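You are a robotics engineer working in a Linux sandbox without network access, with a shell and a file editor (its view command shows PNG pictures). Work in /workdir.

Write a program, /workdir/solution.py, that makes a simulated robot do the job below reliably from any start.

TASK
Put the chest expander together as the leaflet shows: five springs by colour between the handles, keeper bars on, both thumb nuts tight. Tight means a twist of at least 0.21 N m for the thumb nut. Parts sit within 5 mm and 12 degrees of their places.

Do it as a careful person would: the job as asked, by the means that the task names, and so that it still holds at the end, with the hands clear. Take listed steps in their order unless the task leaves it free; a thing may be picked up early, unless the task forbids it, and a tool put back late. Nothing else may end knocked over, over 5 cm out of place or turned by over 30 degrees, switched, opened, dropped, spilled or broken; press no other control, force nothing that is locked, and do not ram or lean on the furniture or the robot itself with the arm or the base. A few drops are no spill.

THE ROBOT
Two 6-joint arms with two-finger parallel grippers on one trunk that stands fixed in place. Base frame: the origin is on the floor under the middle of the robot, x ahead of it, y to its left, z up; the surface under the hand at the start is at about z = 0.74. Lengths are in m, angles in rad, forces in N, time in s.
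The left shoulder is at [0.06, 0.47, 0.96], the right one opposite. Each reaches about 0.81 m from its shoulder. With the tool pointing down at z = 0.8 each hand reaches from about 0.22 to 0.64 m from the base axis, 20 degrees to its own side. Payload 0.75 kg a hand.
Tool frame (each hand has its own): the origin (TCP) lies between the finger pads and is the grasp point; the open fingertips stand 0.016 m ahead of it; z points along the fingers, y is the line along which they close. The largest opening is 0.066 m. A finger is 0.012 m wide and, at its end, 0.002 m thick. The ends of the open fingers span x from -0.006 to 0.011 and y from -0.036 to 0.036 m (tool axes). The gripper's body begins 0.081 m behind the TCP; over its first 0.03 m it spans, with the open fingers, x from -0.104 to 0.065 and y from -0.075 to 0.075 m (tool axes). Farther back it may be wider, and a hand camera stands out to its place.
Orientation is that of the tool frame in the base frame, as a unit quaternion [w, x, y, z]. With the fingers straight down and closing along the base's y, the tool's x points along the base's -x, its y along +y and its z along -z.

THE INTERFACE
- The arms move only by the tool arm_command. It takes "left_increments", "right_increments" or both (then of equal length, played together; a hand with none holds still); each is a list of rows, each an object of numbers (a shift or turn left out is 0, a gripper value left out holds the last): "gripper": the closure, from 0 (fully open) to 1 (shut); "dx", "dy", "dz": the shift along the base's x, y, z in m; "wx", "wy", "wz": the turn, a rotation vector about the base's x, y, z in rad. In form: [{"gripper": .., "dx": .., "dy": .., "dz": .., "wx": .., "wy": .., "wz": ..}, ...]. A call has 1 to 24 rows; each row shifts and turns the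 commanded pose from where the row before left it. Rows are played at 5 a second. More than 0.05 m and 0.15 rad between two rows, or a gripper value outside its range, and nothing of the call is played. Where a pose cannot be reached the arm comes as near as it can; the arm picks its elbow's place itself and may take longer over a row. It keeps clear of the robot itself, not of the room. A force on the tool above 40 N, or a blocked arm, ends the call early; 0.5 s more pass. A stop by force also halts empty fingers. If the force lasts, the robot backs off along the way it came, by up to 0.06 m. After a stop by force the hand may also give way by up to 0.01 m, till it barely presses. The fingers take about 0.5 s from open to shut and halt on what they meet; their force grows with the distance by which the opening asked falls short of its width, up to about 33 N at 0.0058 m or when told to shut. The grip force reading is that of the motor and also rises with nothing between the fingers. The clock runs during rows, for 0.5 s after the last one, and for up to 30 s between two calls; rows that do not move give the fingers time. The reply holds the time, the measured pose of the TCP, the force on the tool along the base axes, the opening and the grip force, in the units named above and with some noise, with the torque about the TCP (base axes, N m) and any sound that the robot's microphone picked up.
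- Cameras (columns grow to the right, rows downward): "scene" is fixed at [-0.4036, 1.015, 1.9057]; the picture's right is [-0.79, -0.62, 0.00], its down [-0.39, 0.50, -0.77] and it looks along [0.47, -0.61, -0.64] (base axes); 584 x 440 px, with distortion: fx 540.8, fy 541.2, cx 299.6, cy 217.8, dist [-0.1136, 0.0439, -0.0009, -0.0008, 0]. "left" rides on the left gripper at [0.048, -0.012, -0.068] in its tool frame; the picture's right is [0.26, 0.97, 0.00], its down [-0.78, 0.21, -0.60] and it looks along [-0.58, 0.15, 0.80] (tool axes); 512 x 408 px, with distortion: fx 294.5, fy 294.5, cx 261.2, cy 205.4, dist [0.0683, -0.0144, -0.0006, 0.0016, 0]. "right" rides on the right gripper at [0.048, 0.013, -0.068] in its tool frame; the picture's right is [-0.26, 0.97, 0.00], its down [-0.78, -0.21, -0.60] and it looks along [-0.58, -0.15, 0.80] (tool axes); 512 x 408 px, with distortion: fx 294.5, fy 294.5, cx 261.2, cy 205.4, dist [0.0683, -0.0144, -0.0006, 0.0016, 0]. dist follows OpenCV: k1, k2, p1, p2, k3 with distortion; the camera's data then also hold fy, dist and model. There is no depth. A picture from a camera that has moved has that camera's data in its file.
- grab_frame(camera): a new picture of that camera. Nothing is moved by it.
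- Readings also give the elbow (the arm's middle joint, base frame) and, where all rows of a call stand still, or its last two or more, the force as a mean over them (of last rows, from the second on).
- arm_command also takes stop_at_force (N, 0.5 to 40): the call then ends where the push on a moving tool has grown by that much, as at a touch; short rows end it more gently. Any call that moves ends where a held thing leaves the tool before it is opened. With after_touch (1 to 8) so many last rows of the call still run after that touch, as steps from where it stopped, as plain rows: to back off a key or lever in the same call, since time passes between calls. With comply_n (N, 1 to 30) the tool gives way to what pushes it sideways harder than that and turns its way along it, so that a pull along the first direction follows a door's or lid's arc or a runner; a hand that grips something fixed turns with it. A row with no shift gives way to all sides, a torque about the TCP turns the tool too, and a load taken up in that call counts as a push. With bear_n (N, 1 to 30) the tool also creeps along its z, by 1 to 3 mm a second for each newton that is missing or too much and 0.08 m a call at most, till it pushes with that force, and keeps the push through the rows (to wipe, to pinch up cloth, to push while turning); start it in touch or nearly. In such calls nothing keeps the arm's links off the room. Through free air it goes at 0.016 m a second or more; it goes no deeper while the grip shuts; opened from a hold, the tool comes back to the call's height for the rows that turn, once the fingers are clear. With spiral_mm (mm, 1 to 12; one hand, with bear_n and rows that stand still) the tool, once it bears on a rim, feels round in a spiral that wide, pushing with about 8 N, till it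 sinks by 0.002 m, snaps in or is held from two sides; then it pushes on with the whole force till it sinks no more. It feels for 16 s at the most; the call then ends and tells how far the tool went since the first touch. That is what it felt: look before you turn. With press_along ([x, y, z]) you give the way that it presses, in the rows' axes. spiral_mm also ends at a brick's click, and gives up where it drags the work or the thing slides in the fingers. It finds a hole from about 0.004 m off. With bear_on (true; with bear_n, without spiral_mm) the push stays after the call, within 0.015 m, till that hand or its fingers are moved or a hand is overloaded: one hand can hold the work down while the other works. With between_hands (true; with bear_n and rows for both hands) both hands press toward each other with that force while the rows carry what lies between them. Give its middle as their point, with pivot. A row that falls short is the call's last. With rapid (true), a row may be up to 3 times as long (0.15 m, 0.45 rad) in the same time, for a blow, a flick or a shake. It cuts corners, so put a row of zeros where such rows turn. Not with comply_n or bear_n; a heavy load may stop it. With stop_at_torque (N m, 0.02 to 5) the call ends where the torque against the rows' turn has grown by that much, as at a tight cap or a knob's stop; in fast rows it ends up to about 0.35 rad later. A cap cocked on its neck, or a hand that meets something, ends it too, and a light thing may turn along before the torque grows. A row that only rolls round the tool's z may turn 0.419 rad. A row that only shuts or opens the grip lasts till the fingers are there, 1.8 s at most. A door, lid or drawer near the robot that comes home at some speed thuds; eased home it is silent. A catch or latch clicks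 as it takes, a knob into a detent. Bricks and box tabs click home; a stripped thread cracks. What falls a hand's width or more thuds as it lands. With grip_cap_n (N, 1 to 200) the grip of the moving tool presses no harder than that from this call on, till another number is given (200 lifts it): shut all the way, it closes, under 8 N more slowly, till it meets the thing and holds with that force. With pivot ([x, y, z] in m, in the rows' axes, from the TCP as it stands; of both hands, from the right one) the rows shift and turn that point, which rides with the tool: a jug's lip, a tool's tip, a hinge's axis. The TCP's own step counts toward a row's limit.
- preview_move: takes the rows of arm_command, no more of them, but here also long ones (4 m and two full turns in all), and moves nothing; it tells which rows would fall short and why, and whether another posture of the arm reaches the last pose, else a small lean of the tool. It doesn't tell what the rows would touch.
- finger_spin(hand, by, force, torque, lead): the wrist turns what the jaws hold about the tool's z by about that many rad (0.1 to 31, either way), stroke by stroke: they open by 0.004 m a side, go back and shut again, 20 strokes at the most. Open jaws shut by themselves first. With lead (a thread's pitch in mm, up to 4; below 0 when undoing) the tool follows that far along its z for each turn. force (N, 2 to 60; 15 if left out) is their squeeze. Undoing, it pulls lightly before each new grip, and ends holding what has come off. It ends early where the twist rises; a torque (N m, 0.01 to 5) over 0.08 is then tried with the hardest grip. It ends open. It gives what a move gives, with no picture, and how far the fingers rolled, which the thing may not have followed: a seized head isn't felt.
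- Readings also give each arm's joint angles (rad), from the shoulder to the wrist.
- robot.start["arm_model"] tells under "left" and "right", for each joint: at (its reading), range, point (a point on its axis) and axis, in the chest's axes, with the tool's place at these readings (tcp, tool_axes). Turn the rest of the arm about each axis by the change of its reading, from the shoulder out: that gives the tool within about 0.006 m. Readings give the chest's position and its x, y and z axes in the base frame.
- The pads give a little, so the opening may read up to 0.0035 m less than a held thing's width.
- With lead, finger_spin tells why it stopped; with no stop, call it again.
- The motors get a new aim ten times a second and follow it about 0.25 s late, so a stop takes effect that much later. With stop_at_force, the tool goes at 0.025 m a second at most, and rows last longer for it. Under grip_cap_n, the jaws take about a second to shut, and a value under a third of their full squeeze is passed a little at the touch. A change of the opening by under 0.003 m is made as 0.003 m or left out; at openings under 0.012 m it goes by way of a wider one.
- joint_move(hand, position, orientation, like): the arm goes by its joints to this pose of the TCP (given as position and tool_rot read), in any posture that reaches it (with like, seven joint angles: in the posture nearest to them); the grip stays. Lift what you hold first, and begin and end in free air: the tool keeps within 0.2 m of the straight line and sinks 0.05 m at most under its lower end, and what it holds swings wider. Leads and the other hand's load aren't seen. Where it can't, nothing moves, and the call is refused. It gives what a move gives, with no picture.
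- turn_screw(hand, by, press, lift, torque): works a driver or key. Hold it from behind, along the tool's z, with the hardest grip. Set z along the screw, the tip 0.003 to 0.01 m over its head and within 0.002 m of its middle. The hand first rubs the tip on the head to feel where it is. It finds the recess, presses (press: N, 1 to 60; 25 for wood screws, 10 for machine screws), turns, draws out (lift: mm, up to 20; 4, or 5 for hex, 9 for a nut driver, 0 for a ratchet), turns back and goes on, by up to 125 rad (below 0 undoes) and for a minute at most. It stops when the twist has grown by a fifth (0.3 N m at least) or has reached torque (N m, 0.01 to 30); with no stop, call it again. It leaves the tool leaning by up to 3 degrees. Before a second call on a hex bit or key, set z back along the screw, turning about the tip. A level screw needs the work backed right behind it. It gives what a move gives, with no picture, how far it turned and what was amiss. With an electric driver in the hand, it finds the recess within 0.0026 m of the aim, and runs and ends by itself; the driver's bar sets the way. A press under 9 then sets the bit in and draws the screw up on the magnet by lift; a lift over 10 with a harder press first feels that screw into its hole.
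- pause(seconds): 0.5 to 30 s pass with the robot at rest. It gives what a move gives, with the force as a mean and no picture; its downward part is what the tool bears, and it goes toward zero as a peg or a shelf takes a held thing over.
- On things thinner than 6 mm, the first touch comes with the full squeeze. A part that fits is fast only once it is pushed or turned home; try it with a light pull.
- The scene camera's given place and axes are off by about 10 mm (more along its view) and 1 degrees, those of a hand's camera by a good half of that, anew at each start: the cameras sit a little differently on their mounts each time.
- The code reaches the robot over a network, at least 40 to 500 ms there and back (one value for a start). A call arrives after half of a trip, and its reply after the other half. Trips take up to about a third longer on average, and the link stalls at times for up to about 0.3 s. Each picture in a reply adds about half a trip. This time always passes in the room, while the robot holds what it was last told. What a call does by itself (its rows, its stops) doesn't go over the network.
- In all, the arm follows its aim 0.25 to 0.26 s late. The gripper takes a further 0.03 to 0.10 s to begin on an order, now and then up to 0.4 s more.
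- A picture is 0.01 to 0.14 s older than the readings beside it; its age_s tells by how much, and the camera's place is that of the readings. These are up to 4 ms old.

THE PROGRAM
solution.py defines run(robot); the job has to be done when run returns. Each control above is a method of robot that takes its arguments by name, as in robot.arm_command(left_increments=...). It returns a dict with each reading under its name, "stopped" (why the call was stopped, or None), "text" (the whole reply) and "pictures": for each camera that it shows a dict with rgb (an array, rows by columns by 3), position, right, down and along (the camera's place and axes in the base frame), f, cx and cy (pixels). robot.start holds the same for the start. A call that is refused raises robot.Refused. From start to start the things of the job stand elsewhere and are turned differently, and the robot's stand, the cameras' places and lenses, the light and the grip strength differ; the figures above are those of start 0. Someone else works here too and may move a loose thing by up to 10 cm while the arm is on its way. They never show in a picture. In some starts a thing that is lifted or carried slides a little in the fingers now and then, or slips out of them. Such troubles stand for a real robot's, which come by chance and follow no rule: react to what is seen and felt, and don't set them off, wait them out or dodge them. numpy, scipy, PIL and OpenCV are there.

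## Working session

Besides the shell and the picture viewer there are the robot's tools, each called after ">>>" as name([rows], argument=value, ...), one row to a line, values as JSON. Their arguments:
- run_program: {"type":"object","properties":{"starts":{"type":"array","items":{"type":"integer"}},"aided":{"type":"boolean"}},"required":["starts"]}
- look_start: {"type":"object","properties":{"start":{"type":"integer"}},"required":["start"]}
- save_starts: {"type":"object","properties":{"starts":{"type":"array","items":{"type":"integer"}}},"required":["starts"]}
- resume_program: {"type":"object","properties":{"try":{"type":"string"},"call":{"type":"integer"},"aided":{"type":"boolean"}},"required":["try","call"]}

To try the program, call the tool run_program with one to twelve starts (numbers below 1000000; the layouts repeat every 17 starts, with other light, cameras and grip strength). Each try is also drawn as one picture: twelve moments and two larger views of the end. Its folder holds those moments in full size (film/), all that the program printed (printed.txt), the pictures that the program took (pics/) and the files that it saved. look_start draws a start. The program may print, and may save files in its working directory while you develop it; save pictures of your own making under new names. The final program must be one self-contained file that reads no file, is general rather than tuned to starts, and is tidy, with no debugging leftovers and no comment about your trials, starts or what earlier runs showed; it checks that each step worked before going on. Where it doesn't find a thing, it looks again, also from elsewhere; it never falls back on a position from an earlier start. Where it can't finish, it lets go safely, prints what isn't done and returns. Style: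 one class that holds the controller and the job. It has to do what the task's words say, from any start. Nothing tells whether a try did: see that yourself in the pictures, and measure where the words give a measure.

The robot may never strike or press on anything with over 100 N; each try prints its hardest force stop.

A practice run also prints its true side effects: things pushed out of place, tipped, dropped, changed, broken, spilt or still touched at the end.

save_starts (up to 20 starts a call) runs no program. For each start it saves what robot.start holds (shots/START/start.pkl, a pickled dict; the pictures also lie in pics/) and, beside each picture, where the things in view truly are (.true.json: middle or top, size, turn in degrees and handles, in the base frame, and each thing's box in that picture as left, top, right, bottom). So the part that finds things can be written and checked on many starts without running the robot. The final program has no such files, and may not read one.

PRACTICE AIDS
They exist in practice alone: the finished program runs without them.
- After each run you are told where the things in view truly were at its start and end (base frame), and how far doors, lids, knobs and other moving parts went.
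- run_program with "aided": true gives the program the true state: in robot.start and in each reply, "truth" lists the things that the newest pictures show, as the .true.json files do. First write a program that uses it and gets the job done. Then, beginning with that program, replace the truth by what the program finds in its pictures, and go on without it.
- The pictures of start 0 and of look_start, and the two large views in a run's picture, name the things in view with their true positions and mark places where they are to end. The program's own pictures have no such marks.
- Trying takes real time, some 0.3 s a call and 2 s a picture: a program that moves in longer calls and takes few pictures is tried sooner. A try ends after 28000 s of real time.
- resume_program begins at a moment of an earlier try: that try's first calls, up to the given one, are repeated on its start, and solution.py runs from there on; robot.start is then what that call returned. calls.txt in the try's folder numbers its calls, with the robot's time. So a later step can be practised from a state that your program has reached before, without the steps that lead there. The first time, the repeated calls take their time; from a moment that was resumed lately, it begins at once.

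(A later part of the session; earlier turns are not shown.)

>>> run_program(starts=[318,319,325,326,327,328,329,330,331,332,333,335])

```text
start 318: the program ran to its end; ended at 2032 s after 1258 calls; force stops 0; side effects: none; picture: runs/045_start318/film.png
truly, at the start (base frame, m): expander handle middle [0.415, 0.074, 0.756], turned -81.0 degrees; expander handle middle [0.376, 0.237, 0.764], turned -1.0 degrees; yellow expander spring middle [0.437, -0.373, 0.759], turned -15.0 degrees; blue expander spring middle [0.448, -0.333, 0.759], turned -15.0 degrees; red expander spring middle [0.394, -0.506, 0.759], turned 165.0 degrees; blue expander spring middle [0.415, -0.454, 0.759], turned -15.0 degrees; yellow expander spring middle [0.426, -0.414, 0.759], turned -15.0 degrees; keeper bar middle [0.499, 0.276, 0.752], turned 0.0 degrees; keeper bar middle [0.554, 0.276, 0.752], turned 0.0 degrees; thumb nut middle [0.338, 0.346, 0.755], turned -90.0 degrees; thumb nut middle [0.413, 0.347, 0.755], turned -90.0 degrees; expander spring board middle [0.426, -0.414, 0.749], turned -105.0 degrees; expander parts board middle [0.439, 0.275, 0.744], turned -90.0 degrees
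truly, at the end (base frame, m): expander handle middle [0.35, 0.057, 0.757], turned -56.0 degrees; expander handle middle [0.53, -0.215, 0.756], turned 123.0 degrees; yellow expander spring middle [0.394, -0.111, 0.751], turned 123.0 degrees; blue expander spring middle [0.465, -0.064, 0.751], turned 123.0 degrees; red expander spring middle [0.441, -0.08, 0.751], turned -57.0 degrees; blue expander spring middle [0.418, -0.096, 0.751], turned 123.0 degrees; yellow expander spring middle [0.488, -0.049, 0.751], turned 124.0 degrees; keeper bar middle [0.506, -0.179, 0.757], turned -57.0 degrees; keeper bar middle [0.374, 0.021, 0.757], turned 123.0 degrees; thumb nut middle [0.506, -0.179, 0.769], turned 98.0 degrees; thumb nut middle [0.374, 0.021, 0.769], turned -148.0 degrees; expander spring board middle [0.426, -0.414, 0.749], turned -105.0 degrees; expander parts board middle [0.439, 0.275, 0.744], turned -90.0 degrees
UNDONE [] t 2032 wall 3924

start 319: the program ran to its end; ended at 1738 s after 1268 calls; force stops 0; side effects: none; picture: runs/045_start319/film.png
truly, at the start (base frame, m): expander handle middle [0.555, 0.175, 0.756], turned -97.0 degrees; expander handle middle [0.52, 0.345, 0.764], turned 90.0 degrees; yellow expander spring middle [0.597, -0.282, 0.759], turned 1.0 degrees; blue expander spring middle [0.597, -0.24, 0.759], turned 1.0 degrees; red expander spring middle [0.6, -0.408, 0.759], turned 1.0 degrees; blue expander spring middle [0.599, -0.366, 0.759], turned 1.0 degrees; yellow expander spring middle [0.598, -0.324, 0.759], turned 1.0 degrees; keeper bar middle [0.64, 0.38, 0.752], turned 0.0 degrees; keeper bar middle [0.695, 0.38, 0.752], turned 0.0 degrees; thumb nut middle [0.48, 0.452, 0.755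], turned -90.0 degrees; thumb nut middle [0.546, 0.462, 0.755], turned 145.0 degrees; expander parts board middle [0.58, 0.38, 0.744], turned -90.0 degrees; expander spring board middle [0.598, -0.324, 0.749], turned -89.0 degrees
truly, at the end (base frame, m): expander handle middle [0.465, 0.18, 0.756], turned -91.0 degrees; expander handle middle [0.457, -0.146, 0.756], turned 89.0 degrees; yellow expander spring middle [0.517, 0.017, 0.751], turned 88.0 degrees; blue expander spring middle [0.489, 0.016, 0.751], turned 88.0 degrees; red expander spring middle [0.461, 0.016, 0.751], turned 89.0 degrees; blue expander spring middle [0.433, 0.017, 0.751], turned 89.0 degrees; yellow expander spring middle [0.405, 0.017, 0.751], turned 89.0 degrees; keeper bar middle [0.458, -0.103, 0.757], turned -91.0 degrees; keeper bar middle [0.464, 0.137, 0.757], turned 88.0 degrees; thumb nut middle [0.458, -0.103, 0.769], turned 178.0 degrees; thumb nut middle [0.464, 0.137, 0.769], turned -9.0 degrees; expander parts board middle [0.58, 0.38, 0.744], turned -90.0 degrees; expander spring board middle [0.598, -0.324, 0.749], turned -89.0 degrees
UNDONE [] t 1738 wall 2921

start 325: the program ran to its end; ended at 1899 s after 1183 calls; force stops 0; side effects: none; picture: runs/045_start325/film.png
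truly, at the start (base frame, m): expander handle middle [0.535, 0.179, 0.756], turned -81.0 degrees; expander handle middle [0.485, 0.354, 0.764], turned 91.0 degrees; yellow expander spring middle [0.513, -0.278, 0.759], turned 7.0 degrees; blue expander spring middle [0.509, -0.236, 0.759], turned 7.0 degrees; red expander spring middle [0.528, -0.403, 0.759], turned 7.0 degrees; blue expander spring middle [0.523, -0.362, 0.759], turned 7.0 degrees; yellow expander spring middle [0.518, -0.32, 0.759], turned 7.0 degrees; keeper bar middle [0.605, 0.39, 0.752], turned 1.0 degrees; keeper bar middle [0.66, 0.391, 0.752], turned 1.0 degrees; thumb nut middle [0.444, 0.461, 0.755], turned -89.0 degrees; thumb nut middle [0.519, 0.461, 0.755], turned -89.0 degrees; expander parts board middle [0.545, 0.39, 0.744], turned -89.0 degrees; expander spring board middle [0.518, -0.32, 0.749], turned -83.0 degrees
truly, at the end (base frame, m): expander handle middle [0.418, 0.192, 0.757], turned -91.0 degrees; expander handle middle [0.41, -0.134, 0.756], turned 89.0 degrees; yellow expander spring middle [0.47, 0.026, 0.751], turned 89.0 degrees; blue expander spring middle [0.386, 0.028, 0.751], turned 89.0 degrees; red expander spring middle [0.414, 0.027, 0.751], turned 89.0 degrees; blue expander spring middle [0.441, 0.027, 0.751], turned 89.0 degrees; yellow expander spring middle [0.358, 0.028, 0.751], turned 89.0 degrees; keeper bar middle [0.411, -0.092, 0.757], turned -91.0 degrees; keeper bar middle [0.417, 0.148, 0.757], turned 88.0 degrees; thumb nut middle [0.411, -0.091, 0.769], turned -167.0 degrees; thumb nut middle [0.417, 0.149, 0.769], turned -148.0 degrees; expander parts board middle [0.545, 0.39, 0.744], turned -89.0 degrees; expander spring board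 middle [0.518, -0.32, 0.749], turned -83.0 degrees
UNDONE [] t 1899 wall 3349

start 326: the program ran to its end; ended at 1725 s after 1341 calls; force stops 0; side effects: none; picture: runs/045_start326/film.png
truly, at the start (base frame, m): expander handle middle [0.464, 0.078, 0.756], turned -83.0 degrees; expander handle middle [0.365, 0.246, 0.764], turned 89.0 degrees; yellow expander spring middle [0.461, -0.386, 0.759], turned -4.0 degrees; blue expander spring middle [0.464, -0.344, 0.759], turned -4.0 degrees; red expander spring middle [0.469, -0.531, 0.755], turned 171.0 degrees; blue expander spring middle [0.455, -0.469, 0.759], turned -4.0 degrees; yellow expander spring middle [0.458, -0.428, 0.759], turned -4.0 degrees; keeper bar middle [0.485, 0.28, 0.752], turned -1.0 degrees; keeper bar middle [0.54, 0.279, 0.752], turned -1.0 degrees; thumb nut middle [0.326, 0.353, 0.755], turned -91.0 degrees; thumb nut middle [0.401, 0.353, 0.755], turned -91.0 degrees; expander spring board middle [0.458, -0.428, 0.749], turned -94.0 degrees; expander parts board middle [0.425, 0.28, 0.744], turned -91.0 degrees
truly, at the end (base frame, m): expander handle middle [0.32, 0.091, 0.757], turned -90.0 degrees; expander handle middle [0.318, -0.235, 0.756], turned 89.0 degrees; yellow expander spring middle [0.376, -0.074, 0.751], turned 90.0 degrees; blue expander spring middle [0.347, -0.074, 0.751], turned 90.0 degrees; red expander spring middle [0.319, -0.074, 0.751], turned -90.0 degrees; blue expander spring middle [0.291, -0.073, 0.751], turned 90.0 degrees; yellow expander spring middle [0.263, -0.073, 0.751], turned 90.0 degrees; keeper bar middle [0.319, -0.192, 0.757], turned 89.0 degrees; keeper bar middle [0.32, 0.047, 0.757], turned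 89.0 degrees; thumb nut middle [0.319, -0.192, 0.769], turned -168.0 degrees; thumb nut middle [0.32, 0.048, 0.769], turned -172.0 degrees; expander spring board middle [0.458, -0.428, 0.749], turned -94.0 degrees; expander parts board middle [0.425, 0.28, 0.744], turned -91.0 degrees
UNDONE [] t 1725 wall 2938

start 327: the program ran to its end; ended at 2396 s after 1362 calls; force stops 0; side effects: none; picture: runs/045_start327/film.png
truly, at the start (base frame, m): expander handle middle [0.496, 0.242, 0.756], turned -86.0 degrees; expander handle middle [0.424, 0.403, 0.764], turned 90.0 degrees; yellow expander spring middle [0.48, -0.214, 0.759], turned -9.0 degrees; blue expander spring middle [0.487, -0.172, 0.759], turned -9.0 degrees; red expander spring middle [0.462, -0.338, 0.759], turned -9.0 degrees; blue expander spring middle [0.468, -0.297, 0.759], turned -9.0 degrees; yellow expander spring middle [0.474, -0.255, 0.759], turned -9.0 degrees; keeper bar middle [0.544, 0.437, 0.752], turned 0.0 degrees; keeper bar middle [0.599, 0.437, 0.752], turned 0.0 degrees; thumb nut middle [0.384, 0.51, 0.755], turned -90.0 degrees; thumb nut middle [0.44, 0.512, 0.755], turned 123.0 degrees; expander parts board middle [0.484, 0.437, 0.744], turned -90.0 degrees; expander spring board middle [0.474, -0.255, 0.749], turned -99.0 degrees
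truly, at the end (base frame, m): expander handle middle [0.417, 0.256, 0.756], turned -98.0 degrees; expander handle middle [0.375, -0.067, 0.756], turned 82.0 degrees; yellow expander spring middle [0.34, 0.101, 0.751], turned 83.0 degrees; blue expander spring middle [0.368, 0.097, 0.751], turned 83.0 degrees; red expander spring middle [0.396, 0.093, 0.751], turned 83.0 degrees; blue expander spring middle [0.423, 0.089, 0.751], turned 83.0 degrees; yellow expander spring middle [0.451, 0.086, 0.751], turned 83.0 degrees; keeper bar middle [0.381, -0.025, 0.757], turned 82.0 degrees; keeper bar middle [0.411, 0.213, 0.757], turned 82.0 degrees; thumb nut middle [0.381, -0.024, 0.769], turned 170.0 degrees; thumb nut middle [0.411, 0.214, 0.769], turned 43.0 degrees; expander parts board middle [0.484, 0.437, 0.744], turned -90.0 degrees; expander spring board middle [0.474, -0.255, 0.749], turned -99.0 degrees
UNDONE [] t 2395 wall 4345

start 328: the program ran to its end; ended at 2157 s after 1178 calls; force stops 0; side effects: none; picture: runs/045_start328/film.png
truly, at the start (base frame, m): expander handle middle [0.422, 0.124, 0.756], turned -109.0 degrees; expander handle middle [0.37, 0.303, 0.764], turned 86.0 degrees; yellow expander spring middle [0.431, -0.322, 0.759], turned -6.0 degrees; blue expander spring middle [0.427, -0.27, 0.759], turned -11.0 degrees; red expander spring middle [0.418, -0.448, 0.759], turned -6.0 degrees; blue expander spring middle [0.423, -0.406, 0.759], turned -6.0 degrees; yellow expander spring middle [0.427, -0.364, 0.759], turned -6.0 degrees; keeper bar middle [0.493, 0.328, 0.752], turned -4.0 degrees; keeper bar middle [0.548, 0.324, 0.752], turned -4.0 degrees; thumb nut middle [0.339, 0.412, 0.755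], turned -94.0 degrees; thumb nut middle [0.414, 0.407, 0.755], turned -94.0 degrees; expander spring board middle [0.427, -0.364, 0.749], turned -96.0 degrees; expander leaflet middle [0.703, 0.003, 0.873], turned -89.0 degrees; expander parts board middle [0.433, 0.333, 0.744], turned -94.0 degrees
truly, at the end (base frame, m): expander handle middle [0.306, 0.153, 0.757], turned -90.0 degrees; expander handle middle [0.306, -0.173, 0.756], turned 90.0 degrees; yellow expander spring middle [0.362, -0.012, 0.751], turned 90.0 degrees; blue expander spring middle [0.334, -0.011, 0.751], turned 90.0 degrees; red expander spring middle [0.306, -0.012, 0.751], turned 90.0 degrees; blue expander spring middle [0.278, -0.011, 0.751], turned 90.0 degrees; yellow expander spring middle [0.25, -0.011, 0.751], turned 90.0 degrees; keeper bar middle [0.306, -0.13, 0.757], turned -91.0 degrees; keeper bar middle [0.305, 0.11, 0.757], turned 89.0 degrees; thumb nut middle [0.306, -0.13, 0.769], turned -162.0 degrees; thumb nut middle [0.305, 0.11, 0.769], turned 176.0 degrees; expander spring board middle [0.427, -0.364, 0.749], turned -96.0 degrees; expander parts board middle [0.433, 0.333, 0.744], turned -94.0 degrees
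UNDONE [] t 2157 wall 3848

start 329: the program ran to its end; ended at 2430 s after 1508 calls; force stops 0; side effects: none; picture: runs/045_start329/film.png
truly, at the start (base frame, m): expander handle middle [0.568, 0.187, 0.756], turned -92.0 degrees; expander handle middle [0.529, 0.347, 0.764], turned 90.0 degrees; yellow expander spring middle [0.56, -0.267, 0.759], turned 7.0 degrees; blue expander spring middle [0.555, -0.226, 0.759], turned 7.0 degrees; red expander spring middle [0.574, -0.393, 0.759], turned 7.0 degrees; blue expander spring middle [0.57, -0.351, 0.759], turned 7.0 degrees; yellow expander spring middle [0.565, -0.309, 0.759], turned 7.0 degrees; keeper bar middle [0.649, 0.382, 0.752], turned 0.0 degrees; keeper bar middle [0.704, 0.382, 0.752], turned 0.0 degrees; thumb nut middle [0.489, 0.454, 0.755], turned -90.0 degrees; thumb nut middle [0.574, 0.457, 0.755], turned -94.0 degrees; expander spring board middle [0.565, -0.309, 0.749], turned -83.0 degrees
truly, at the end (base frame, m): expander handle middle [0.45, 0.181, 0.756], turned -90.0 degrees; expander handle middle [0.446, -0.144, 0.756], turned 90.0 degrees; yellow expander spring middle [0.504, 0.018, 0.751], turned 89.0 degrees; blue expander spring middle [0.476, 0.018, 0.751], turned 90.0 degrees; red expander spring middle [0.448, 0.018, 0.751], turned 90.0 degrees; blue expander spring middle [0.42, 0.018, 0.751], turned 89.0 degrees; yellow expander spring middle [0.392, 0.018, 0.751], turned 89.0 degrees; keeper bar middle [0.446, -0.101, 0.757], turned -90.0 degrees; keeper bar middle [0.45, 0.138, 0.757], turned 89.0 degrees; thumb nut middle [0.446, -0.101, 0.769], turned -177.0 degrees; thumb nut middle [0.45, 0.138, 0.769], turned -173.0 degrees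; expander parts board middle [0.589, 0.382, 0.744], turned -90.0 degrees; expander spring board middle [0.565, -0.309, 0.749], turned -83.0 degrees
UNDONE [] t 2430 wall 4401

start 330: the program ran to its end; ended at 1917 s after 1191 calls; force stops 0; side effects: none; picture: runs/045_start330/film.png
truly, at the start (base frame, m): expander handle middle [0.459, 0.231, 0.756], turned -78.0 degrees; expander handle middle [0.369, 0.4, 0.764], turned 86.0 degrees; yellow expander spring middle [0.451, -0.236, 0.759], turned 5.0 degrees; blue expander spring middle [0.448, -0.194, 0.759], turned 5.0 degrees; red expander spring middle [0.461, -0.362, 0.759], turned 5.0 degrees; blue expander spring middle [0.458, -0.32, 0.759], turned 5.0 degrees; yellow expander spring middle [0.455, -0.278, 0.759], turned 5.0 degrees; keeper bar middle [0.491, 0.426, 0.752], turned -4.0 degrees; keeper bar middle [0.546, 0.422, 0.752], turned -4.0 degrees; thumb nut middle [0.32, 0.508, 0.755], turned 6.0 degrees; thumb nut middle [0.411, 0.504, 0.755], turned -94.0 degrees; expander parts board middle [0.431, 0.43, 0.744], turned -94.0 degrees; expander leaflet middle [0.727, 0.131, 0.873], turned -95.0 degrees; expander spring board middle [0.455, -0.278, 0.749], turned -85.0 degrees
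truly, at the end (base frame, m): expander handle middle [0.313, 0.229, 0.757], turned -91.0 degrees; expander handle middle [0.304, -0.096, 0.756], turned 89.0 degrees; yellow expander spring middle [0.253, 0.066, 0.751], turned 88.0 degrees; blue expander spring middle [0.336, 0.064, 0.751], turned 89.0 degrees; red expander spring middle [0.308, 0.065, 0.751], turned 89.0 degrees; blue expander spring middle [0.28, 0.065, 0.751], turned 89.0 degrees; yellow expander spring middle [0.364, 0.064, 0.751], turned 89.0 degrees; keeper bar middle [0.305, -0.054, 0.757], turned 89.0 degrees; keeper bar middle [0.312, 0.186, 0.757], turned 88.0 degrees; thumb nut middle [0.305, -0.053, 0.769], turned -83.0 degrees; thumb nut middle [0.312, 0.186, 0.769], turned -178.0 degrees; expander parts board middle [0.431, 0.43, 0.744], turned -94.0 degrees; expander spring board middle [0.455, -0.278, 0.749], turned -85.0 degrees
UNDONE [] t 1917 wall 3297

start 331: the program ran to its end; ended at 1619 s after 1217 calls; force stops 0; side effects: none; picture: runs/045_start331/film.png
truly, at the start (base frame, m): expander handle middle [0.532, 0.216, 0.756], turned -57.0 degrees; expander handle middle [0.447, 0.396, 0.764], turned 113.0 degrees; yellow expander spring middle [0.554, -0.237, 0.759], turned 9.0 degrees; blue expander spring middle [0.547, -0.195, 0.759], turned 9.0 degrees; red expander spring middle [0.573, -0.361, 0.759], turned 9.0 degrees; blue expander spring middle [0.567, -0.32, 0.759], turned 9.0 degrees; yellow expander spring middle [0.56, -0.278, 0.759], turned 9.0 degrees; keeper bar middle [0.59, 0.43, 0.752], turned 0.0 degrees; keeper bar middle [0.645, 0.43, 0.752], turned 0.0 degrees; thumb nut middle [0.43, 0.519, 0.755], turned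 127.0 degrees; thumb nut middle [0.505, 0.502, 0.755], turned -90.0 degrees; expander parts board middle [0.53, 0.43, 0.744], turned -90.0 degrees
truly, at the end (base frame, m): expander handle middle [0.411, 0.224, 0.756], turned -90.0 degrees; expander handle middle [0.414, -0.102, 0.756], turned 91.0 degrees; yellow expander spring middle [0.468, 0.062, 0.751], turned 90.0 degrees; blue expander spring middle [0.384, 0.059, 0.751], turned 90.0 degrees; red expander spring middle [0.412, 0.06, 0.751], turned 90.0 degrees; blue expander spring middle [0.441, 0.06, 0.751], turned 90.0 degrees; yellow expander spring middle [0.356, 0.059, 0.751], turned 90.0 degrees; keeper bar middle [0.412, -0.059, 0.757], turned 91.0 degrees; keeper bar middle [0.41, 0.18, 0.757], turned 90.0 degrees; thumb nut middle [0.413, -0.059, 0.769], turned 6.0 degrees; thumb nut middle [0.411, 0.181, 0.769], turned -140.0 degrees; expander parts board middle [0.53, 0.43, 0.744], turned -90.0 degrees; expander spring board middle [0.56, -0.278, 0.749], turned -81.0 degrees
UNDONE [] t 1619 wall 2814

start 332: the program ran to its end; ended at 1632 s after 1187 calls; force stops 0; side effects: none; picture: runs/045_start332/film.png
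truly, at the start (base frame, m): expander handle middle [0.489, 0.065, 0.756], turned -89.0 degrees; expander handle middle [0.412, 0.246, 0.764], turned 89.0 degrees; yellow expander spring middle [0.469, -0.375, 0.759], turned -5.0 degrees; blue expander spring middle [0.472, -0.333, 0.759], turned -5.0 degrees; red expander spring middle [0.457, -0.501, 0.759], turned -5.0 degrees; blue expander spring middle [0.461, -0.459, 0.759], turned -5.0 degrees; yellow expander spring middle [0.465, -0.417, 0.759], turned -5.0 degrees; keeper bar middle [0.532, 0.279, 0.752], turned -1.0 degrees; keeper bar middle [0.587, 0.279, 0.752], turned -1.0 degrees; thumb nut middle [0.373, 0.353, 0.755], turned -91.0 degrees; thumb nut middle [0.448, 0.352, 0.755], turned -91.0 degrees; expander spring board middle [0.465, -0.417, 0.749], turned -95.0 degrees; expander parts board middle [0.472, 0.28, 0.744], turned -91.0 degrees
truly, at the end (base frame, m): expander handle middle [0.358, 0.103, 0.757], turned -90.0 degrees; expander handle middle [0.359, -0.223, 0.756], turned 90.0 degrees; yellow expander spring middle [0.415, -0.062, 0.751], turned 90.0 degrees; blue expander spring middle [0.387, -0.062, 0.751], turned 90.0 degrees; red expander spring middle [0.359, -0.062, 0.751], turned 90.0 degrees; blue expander spring middle [0.331, -0.062, 0.751], turned 90.0 degrees; yellow expander spring middle [0.303, -0.062, 0.751], turned 90.0 degrees; keeper bar middle [0.36, -0.181, 0.757], turned 90.0 degrees; keeper bar middle [0.358, 0.059, 0.757], turned 90.0 degrees; thumb nut middle [0.359, -0.18, 0.769], turned 171.0 degrees; thumb nut middle [0.359, 0.06, 0.769], turned -154.0 degrees; expander spring board middle [0.465, -0.417, 0.749], turned -95.0 degrees; expander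 parts board middle [0.472, 0.28, 0.744], turned -91.0 degrees
UNDONE [] t 1632 wall 2982

start 333: the program ran to its end; ended at 2878 s after 1694 calls; force stops 1, the hardest at 40 N; side effects: none; picture: runs/045_start333/film.png
truly, at the start (base frame, m): expander handle middle [0.49, 0.227, 0.756], turned -83.0 degrees; expander handle middle [0.465, 0.4, 0.764], turned 95.0 degrees; yellow expander spring middle [0.541, -0.232, 0.759], turned -17.0 degrees; blue expander spring middle [0.554, -0.192, 0.759], turned -17.0 degrees; red expander spring middle [0.505, -0.353, 0.759], turned -17.0 degrees; blue expander spring middle [0.517, -0.313, 0.759], turned -17.0 degrees; yellow expander spring middle [0.529, -0.273, 0.759], turned -17.0 degrees; keeper bar middle [0.581, 0.446, 0.752], turned 5.0 degrees; keeper bar middle [0.636, 0.451, 0.752], turned 5.0 degrees; thumb nut middle [0.415, 0.502, 0.755], turned -85.0 degrees; thumb nut middle [0.484, 0.519, 0.755], turned 35.0 degrees; expander spring board middle [0.529, -0.273, 0.749], turned -107.0 degrees; expander parts board middle [0.522, 0.44, 0.744], turned -85.0 degrees
truly, at the end (base frame, m): expander handle middle [0.423, 0.234, 0.756], turned -97.0 degrees; expander handle middle [0.384, -0.089, 0.756], turned 83.0 degrees; yellow expander spring middle [0.459, 0.064, 0.751], turned 83.0 degrees; blue expander spring middle [0.431, 0.067, 0.751], turned 83.0 degrees; red expander spring middle [0.404, 0.071, 0.751], turned 83.0 degrees; blue expander spring middle [0.375, 0.074, 0.751], turned 83.0 degrees; yellow expander spring middle [0.348, 0.077, 0.751], turned 83.0 degrees; keeper bar middle [0.389, -0.047, 0.757], turned -97.0 degrees; keeper bar middle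 [0.419, 0.191, 0.757], turned 83.0 degrees; thumb nut middle [0.389, -0.047, 0.769], turned -173.0 degrees; thumb nut middle [0.418, 0.191, 0.769], turned -19.0 degrees; expander parts board middle [0.522, 0.44, 0.744], turned -85.0 degrees; expander spring board middle [0.528, -0.283, 0.749], turned -104.0 degrees; massage ball middle [0.105, -0.735, 0.776], turned 90.0 degrees
UNDONE [] t 2877 wall 4870

start 335: the program ran to its end; ended at 2165 s after 1413 calls; force stops 0; side effects: none; picture: runs/045_start335/film.png
truly, at the start (base frame, m): expander handle middle [0.415, 0.074, 0.756], turned -81.0 degrees; expander handle middle [0.376, 0.238, 0.764], turned -1.0 degrees; yellow expander spring middle [0.437, -0.373, 0.759], turned -15.0 degrees; blue expander spring middle [0.448, -0.333, 0.759], turned -15.0 degrees; red expander spring middle [0.394, -0.506, 0.759], turned 165.0 degrees; blue expander spring middle [0.415, -0.454, 0.759], turned -15.0 degrees; yellow expander spring middle [0.426, -0.414, 0.759], turned -15.0 degrees; keeper bar middle [0.499, 0.276, 0.752], turned 1.0 degrees; keeper bar middle [0.554, 0.276, 0.752], turned 1.0 degrees; thumb nut middle [0.338, 0.346, 0.755], turned -89.0 degrees; thumb nut middle [0.413, 0.347, 0.755], turned -89.0 degrees; expander spring board middle [0.426, -0.414, 0.749], turned -105.0 degrees; expander parts board middle [0.439, 0.275, 0.744], turned -89.0 degrees
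truly, at the end (base frame, m): expander handle middle [0.434, 0.097, 0.757], turned -90.0 degrees; expander handle middle [0.432, -0.229, 0.756], turned 90.0 degrees; yellow expander spring middle [0.489, -0.068, 0.751], turned 90.0 degrees; blue expander spring middle [0.461, -0.068, 0.751], turned 90.0 degrees; red expander spring middle [0.433, -0.068, 0.751], turned -90.0 degrees; blue expander spring middle [0.405, -0.068, 0.751], turned 90.0 degrees; yellow expander spring middle [0.377, -0.067, 0.751], turned 90.0 degrees; keeper bar middle [0.433, -0.187, 0.757], turned -91.0 degrees; keeper bar middle [0.433, 0.053, 0.757], turned 89.0 degrees; thumb nut middle [0.433, -0.186, 0.769], turned -15.0 degrees; thumb nut middle [0.433, 0.054, 0.769], turned -156.0 degrees; expander spring board middle [0.426, -0.414, 0.749], turned -105.0 degrees; expander parts board middle [0.439, 0.275, 0.744], turned -89.0 degrees
UNDONE [] t 2165 wall 3536
```

```bash
cd /workdir; ls runs | tail -20; grep -n "Trouble\|BUG\|toured\|twist of\|force stop\|stopped" runs/045_start*/log.txt | head -150
```

```text
043_start319
043_start320
043_start321
043_start322
043_start323
043_start324
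044_start318
044_start319
045_start318
045_start319
045_start325
045_start326
045_start327
045_start328
045_start329
045_start330
045_start331
045_start332
045_start333
045_start335
runs/045_start318/log.txt:18:31 toured left 0.4 [-0.5 -0.3  2.1]
runs/045_start318/log.txt:26:59 toured right 5.3 [10.4 -1.5 -1.7]
runs/045_start318/log.txt:32:74 toured right 1.4 [-0.9 -0.1 -1.6]
runs/045_start318/log.txt:39:  STOP 91 stopped in row 4 (left hand): the held thing left the tool; the commanded pose is now the measured one
runs/045_start318/log.txt:40:Trouble: stopped in row 4 (left hand): the held thing left the tool; the commanded pose is now the measured one
runs/045_start318/log.txt:387:  STOP 801 stopped in row 8 (left hand): the torque grew by the amount asked; the commanded pose is now the measured one
runs/045_start318/log.txt:422:Trouble: the expander is out of square
runs/045_start318/log.txt:454:The left thumb nut has taken a twist of 0.40 N m.
runs/045_start318/log.txt:505:  STOP 1157 stopped in row 7 (right hand): the torque grew by the amount asked; the commanded pose is now the measured one
runs/045_start318/log.txt:525:The right thumb nut has taken a twist of 0.36 N m.
runs/045_start319/log.txt:18:31 toured left 0.6 [-1.1 -0.4  2.7]
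runs/045_start319/log.txt:27:59 toured right 1.7 [-1.  -2.6 -1.8]
runs/045_start319/log.txt:56:Trouble: it has been moved
runs/045_start319/log.txt:92:  STOP 215 stopped in row 4 (right hand): the held thing left the tool; the commanded pose is now the measured one
runs/045_start319/log.txt:93:Trouble: stopped in row 4 (right hand): the held thing left the tool; the commanded pose is now the measured one
runs/045_start319/log.txt:426:  STOP 908 stopped in row 14 (left hand): the torque grew by the amount asked; the commanded pose is now the measured one
runs/045_start319/log.txt:458:The left thumb nut has taken a twist of 0.38 N m.
runs/045_start319/log.txt:511:  STOP 1169 stopped in row 6 (right hand): the torque grew by the amount asked; the commanded pose is now the measured one
runs/045_start319/log.txt:531:The right thumb nut has taken a twist of 0.36 N m.
runs/045_start325/log.txt:16:31 toured left 0.6 [-1.   0.4  1.2]
runs/045_start325/log.txt:24:59 toured right 1.6 [-2.6 -1.9 -1.8]
runs/045_start325/log.txt:397:  STOP 843 stopped in row 15 (left hand): the torque grew by the amount asked; the commanded pose is now the measured one
runs/045_start325/log.txt:429:The left thumb nut has taken a twist of 0.36 N m.
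runs/045_start325/log.txt:481:  STOP 1098 stopped in row 14 (right hand): the torque grew by the amount asked; the commanded pose is now the measured one
runs/045_start325/log.txt:501:The right thumb nut has taken a twist of 0.37 N m.
runs/045_start326/log.txt:18:31 toured left 0.7 [ 0.2 -0.7  1.4]
runs/045_start326/log.txt:27:59 toured right 2.1 [ 1.5  1.5 -1.3]
runs/045_start326/log.txt:137:Trouble: a handle cannot be made out
runs/045_start326/log.txt:441:  STOP 930 stopped in row 11 (left hand): the torque grew by the amount asked; the commanded pose is now the measured one
runs/045_start326/log.txt:464:The left thumb nut has taken a twist of 0.39 N m.
runs/045_start326/log.txt:548:  STOP 1240 stopped in row 19 (right hand): the torque grew by the amount asked; the commanded pose is now the measured one
runs/045_start326/log.txt:568:The right thumb nut has taken a twist of 0.44 N m.
runs/045_start327/log.txt:16:31 toured left 0.8 [-0.2 -0.2  0.1]
runs/045_start327/log.txt:24:59 toured right 2.3 [-2.  -3.6 -3.1]
runs/045_start327/log.txt:42:Trouble: it has been moved
runs/045_start327/log.txt:410:  STOP 888 stopped in row 8 (left hand): the torque grew by the amount asked; the commanded pose is now the measured one
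runs/045_start327/log.txt:446:The left thumb nut has taken a twist of 0.45 N m.
runs/045_start327/log.txt:479:Trouble: the fingers do not get to it
runs/045_start327/log.txt:507:  STOP 1213 stopped in row 12 (right hand): the torque grew by the amount asked; the commanded pose is now the measured one
runs/045_start327/log.txt:533:The right thumb nut has taken a twist of 0.32 N m.
runs/045_start328/log.txt:16:31 toured left 0.7 [0.5 0.8 1. ]
runs/045_start328/log.txt:24:59 toured right 1.2 [-0.6  0.6 -0.9]
runs/045_start328/log.txt:372:  STOP 792 stopped in row 10 (left hand): the torque grew by the amount asked; the commanded pose is now the measured one
runs/045_start328/log.txt:404:The left thumb nut has taken a twist of 0.37 N m.
runs/045_start328/log.txt:474:  STOP 1081 stopped in row 7 (right hand): the torque grew by the amount asked; the commanded pose is now the measured one
runs/045_start328/log.txt:494:The right thumb nut has taken a twist of 0.36 N m.
runs/045_start329/log.txt:16:31 toured left 1.0 [-0.4 -0.1  4.8]
runs/045_start329/log.txt:24:59 toured right 0.9 [-1.5 -1.8  0.4]
runs/045_start329/log.txt:394:  STOP 816 stopped in row 9 (left hand): the torque grew by the amount asked; the commanded pose is now the measured one
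runs/045_start329/log.txt:418:Trouble: it is not on its stud
runs/045_start329/log.txt:425:Trouble: it has been moved
runs/045_start329/log.txt:437:  STOP 935 stopped in row 8 (left hand): the torque grew by the amount asked; the commanded pose is now the measured one
runs/045_start329/log.txt:461:Trouble: the expander is out of square
runs/045_start329/log.txt:476:  STOP 1080 stopped in row 3 (left hand): the held thing left the tool; the commanded pose is now the measured one
runs/045_start329/log.txt:487:Trouble: it does not get tight
runs/045_start329/log.txt:499:  STOP 1159 stopped in row 2 (left hand): the torque grew by the amount asked; the commanded pose is now the measured one
runs/045_start329/log.txt:537:The left thumb nut has taken a twist of 0.37 N m.
runs/045_start329/log.txt:589:  STOP 1422 stopped in row 11 (right hand): the torque grew by the amount asked; the commanded pose is now the measured one
runs/045_start329/log.txt:609:The right thumb nut has taken a twist of 0.36 N m.
runs/045_start330/log.txt:16:31 toured left 0.6 [ 1.   0.5 -0.1]
runs/045_start330/log.txt:24:59 toured right 1.7 [ 0.1 -0.7 -2.2]
runs/045_start330/log.txt:68:Trouble: it is not where it was
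runs/045_start330/log.txt:160:  STOP 364 stopped in row 4 (right hand): the held thing left the tool; the commanded pose is now the measured one
runs/045_start330/log.txt:161:Trouble: stopped in row 4 (right hand): the held thing left the tool; the commanded pose is now the measured one
runs/045_start330/log.txt:400:  STOP 828 stopped in row 7 (left hand): the torque grew by the amount asked; the commanded pose is now the measured one
runs/045_start330/log.txt:426:The left thumb nut has taken a twist of 0.37 N m.
runs/045_start330/log.txt:476:  STOP 1087 stopped in row 7 (right hand): the torque grew by the amount asked; the commanded pose is now the measured one
runs/045_start330/log.txt:497:The right thumb nut has taken a twist of 0.39 N m.
runs/045_start331/log.txt:16:31 toured left 0.7 [0.4 0.2 1.3]
runs/045_start331/log.txt:24:59 toured right 2.1 [-4.1 -0.4 -2.8]
runs/045_start331/log.txt:299:  STOP 589 stopped in row 22 (right hand): the held thing left the tool; the commanded pose is now the measured one
runs/045_start331/log.txt:300:Trouble: stopped in row 22 (right hand): the held thing left the tool; the commanded pose is now the measured one
runs/045_start331/log.txt:416:  STOP 855 stopped in row 6 (left hand): the torque grew by the amount asked; the commanded pose is now the measured one
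runs/045_start331/log.txt:448:The left thumb nut has taken a twist of 0.37 N m.
runs/045_start331/log.txt:499:  STOP 1116 stopped in row 6 (right hand): the torque grew by the amount asked; the commanded pose is now the measured one
runs/045_start331/log.txt:519:The right thumb nut has taken a twist of 0.40 N m.
runs/045_start332/log.txt:17:31 toured left 0.4 [-0.1  0.1  0.1]
runs/045_start332/log.txt:25:59 toured right 0.8 [ 2.6  0.1 -2.4]
runs/045_start332/log.txt:383:  STOP 808 stopped in row 8 (left hand): the torque grew by the amount asked; the commanded pose is now the measured one
runs/045_start332/log.txt:419:The left thumb nut has taken a twist of 0.42 N m.
runs/045_start332/log.txt:475:  STOP 1087 stopped in row 5 (right hand): the torque grew by the amount asked; the commanded pose is now the measured one
runs/045_start332/log.txt:495:The right thumb nut has taken a twist of 0.33 N m.
runs/045_start333/log.txt:16:31 toured left 0.6 [-0.7  1.1  3.7]
runs/045_start333/log.txt:24:59 toured right 1.4 [-4.1 -1.3  1.2]
runs/045_start333/log.txt:391:  STOP 835 stopped in row 5 (left hand): the torque grew by the amount asked; the commanded pose is now the measured one
runs/045_start333/log.txt:427:Trouble: the expander is out of square
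runs/045_start333/log.txt:458:Trouble: the expander is out of square
runs/045_start333/log.txt:488:  STOP 1129 stopped in row 3 (left hand): the force on the tool passed its limit at 40 N (the readings are from after the stop); the commanded pose is now the measured one
runs/045_start333/log.txt:499:Trouble: it does not get tight
runs/045_start333/log.txt:509:  STOP 1193 stopped in row 2 (left hand): the torque grew by the amount asked; the commanded pose is now the measured one
runs/045_start333/log.txt:545:Trouble: the expander is out of square
runs/045_start333/log.txt:577:The left thumb nut has taken a twist of 0.37 N m.
runs/045_start333/log.txt:653:  STOP 1593 stopped in row 7 (right hand): the torque grew by the amount asked; the commanded pose is now the measured one
runs/045_start333/log.txt:673:The right thumb nut has taken a twist of 0.38 N m.
runs/045_start335/log.txt:18:31 toured left 0.7 [-0.3  0.1  2.8]
runs/045_start335/log.txt:28:59 toured right 5.5 [-0.8 -1.6  3.5]
runs/045_start335/log.txt:34:74 toured right 5.3 [ 1.  -6.6  3.1]
runs/045_start335/log.txt:40:89 toured right 7.4 [ 9.1 -2.   6.8]
runs/045_start335/log.txt:45:Trouble: it has been moved
runs/045_start335/log.txt:62:Trouble: it has been moved
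runs/045_start335/log.txt:232:  STOP 499 stopped in row 13 (right hand): the held thing left the tool; the commanded pose is now the measured one
runs/045_start335/log.txt:233:Trouble: stopped in row 13 (right hand): the held thing left the tool; the commanded pose is now the measured one
runs/045_start335/log.txt:286:  STOP 608 stopped in row 4 (right hand): the held thing left the tool; the commanded pose is now the measured one
runs/045_start335/log.txt:287:Trouble: stopped in row 4 (right hand): the held thing left the tool; the commanded pose is now the measured one
runs/045_start335/log.txt:505:  STOP 1062 stopped in row 9 (left hand): the torque grew by the amount asked; the commanded pose is now the measured one
runs/045_start335/log.txt:528:The left thumb nut has taken a twist of 0.36 N m.
runs/045_start335/log.txt:584:  STOP 1323 stopped in row 17 (right hand): the torque grew by the amount asked; the commanded pose is now the measured one
runs/045_start335/log.txt:604:The right thumb nut has taken a twist of 0.39 N m.
```

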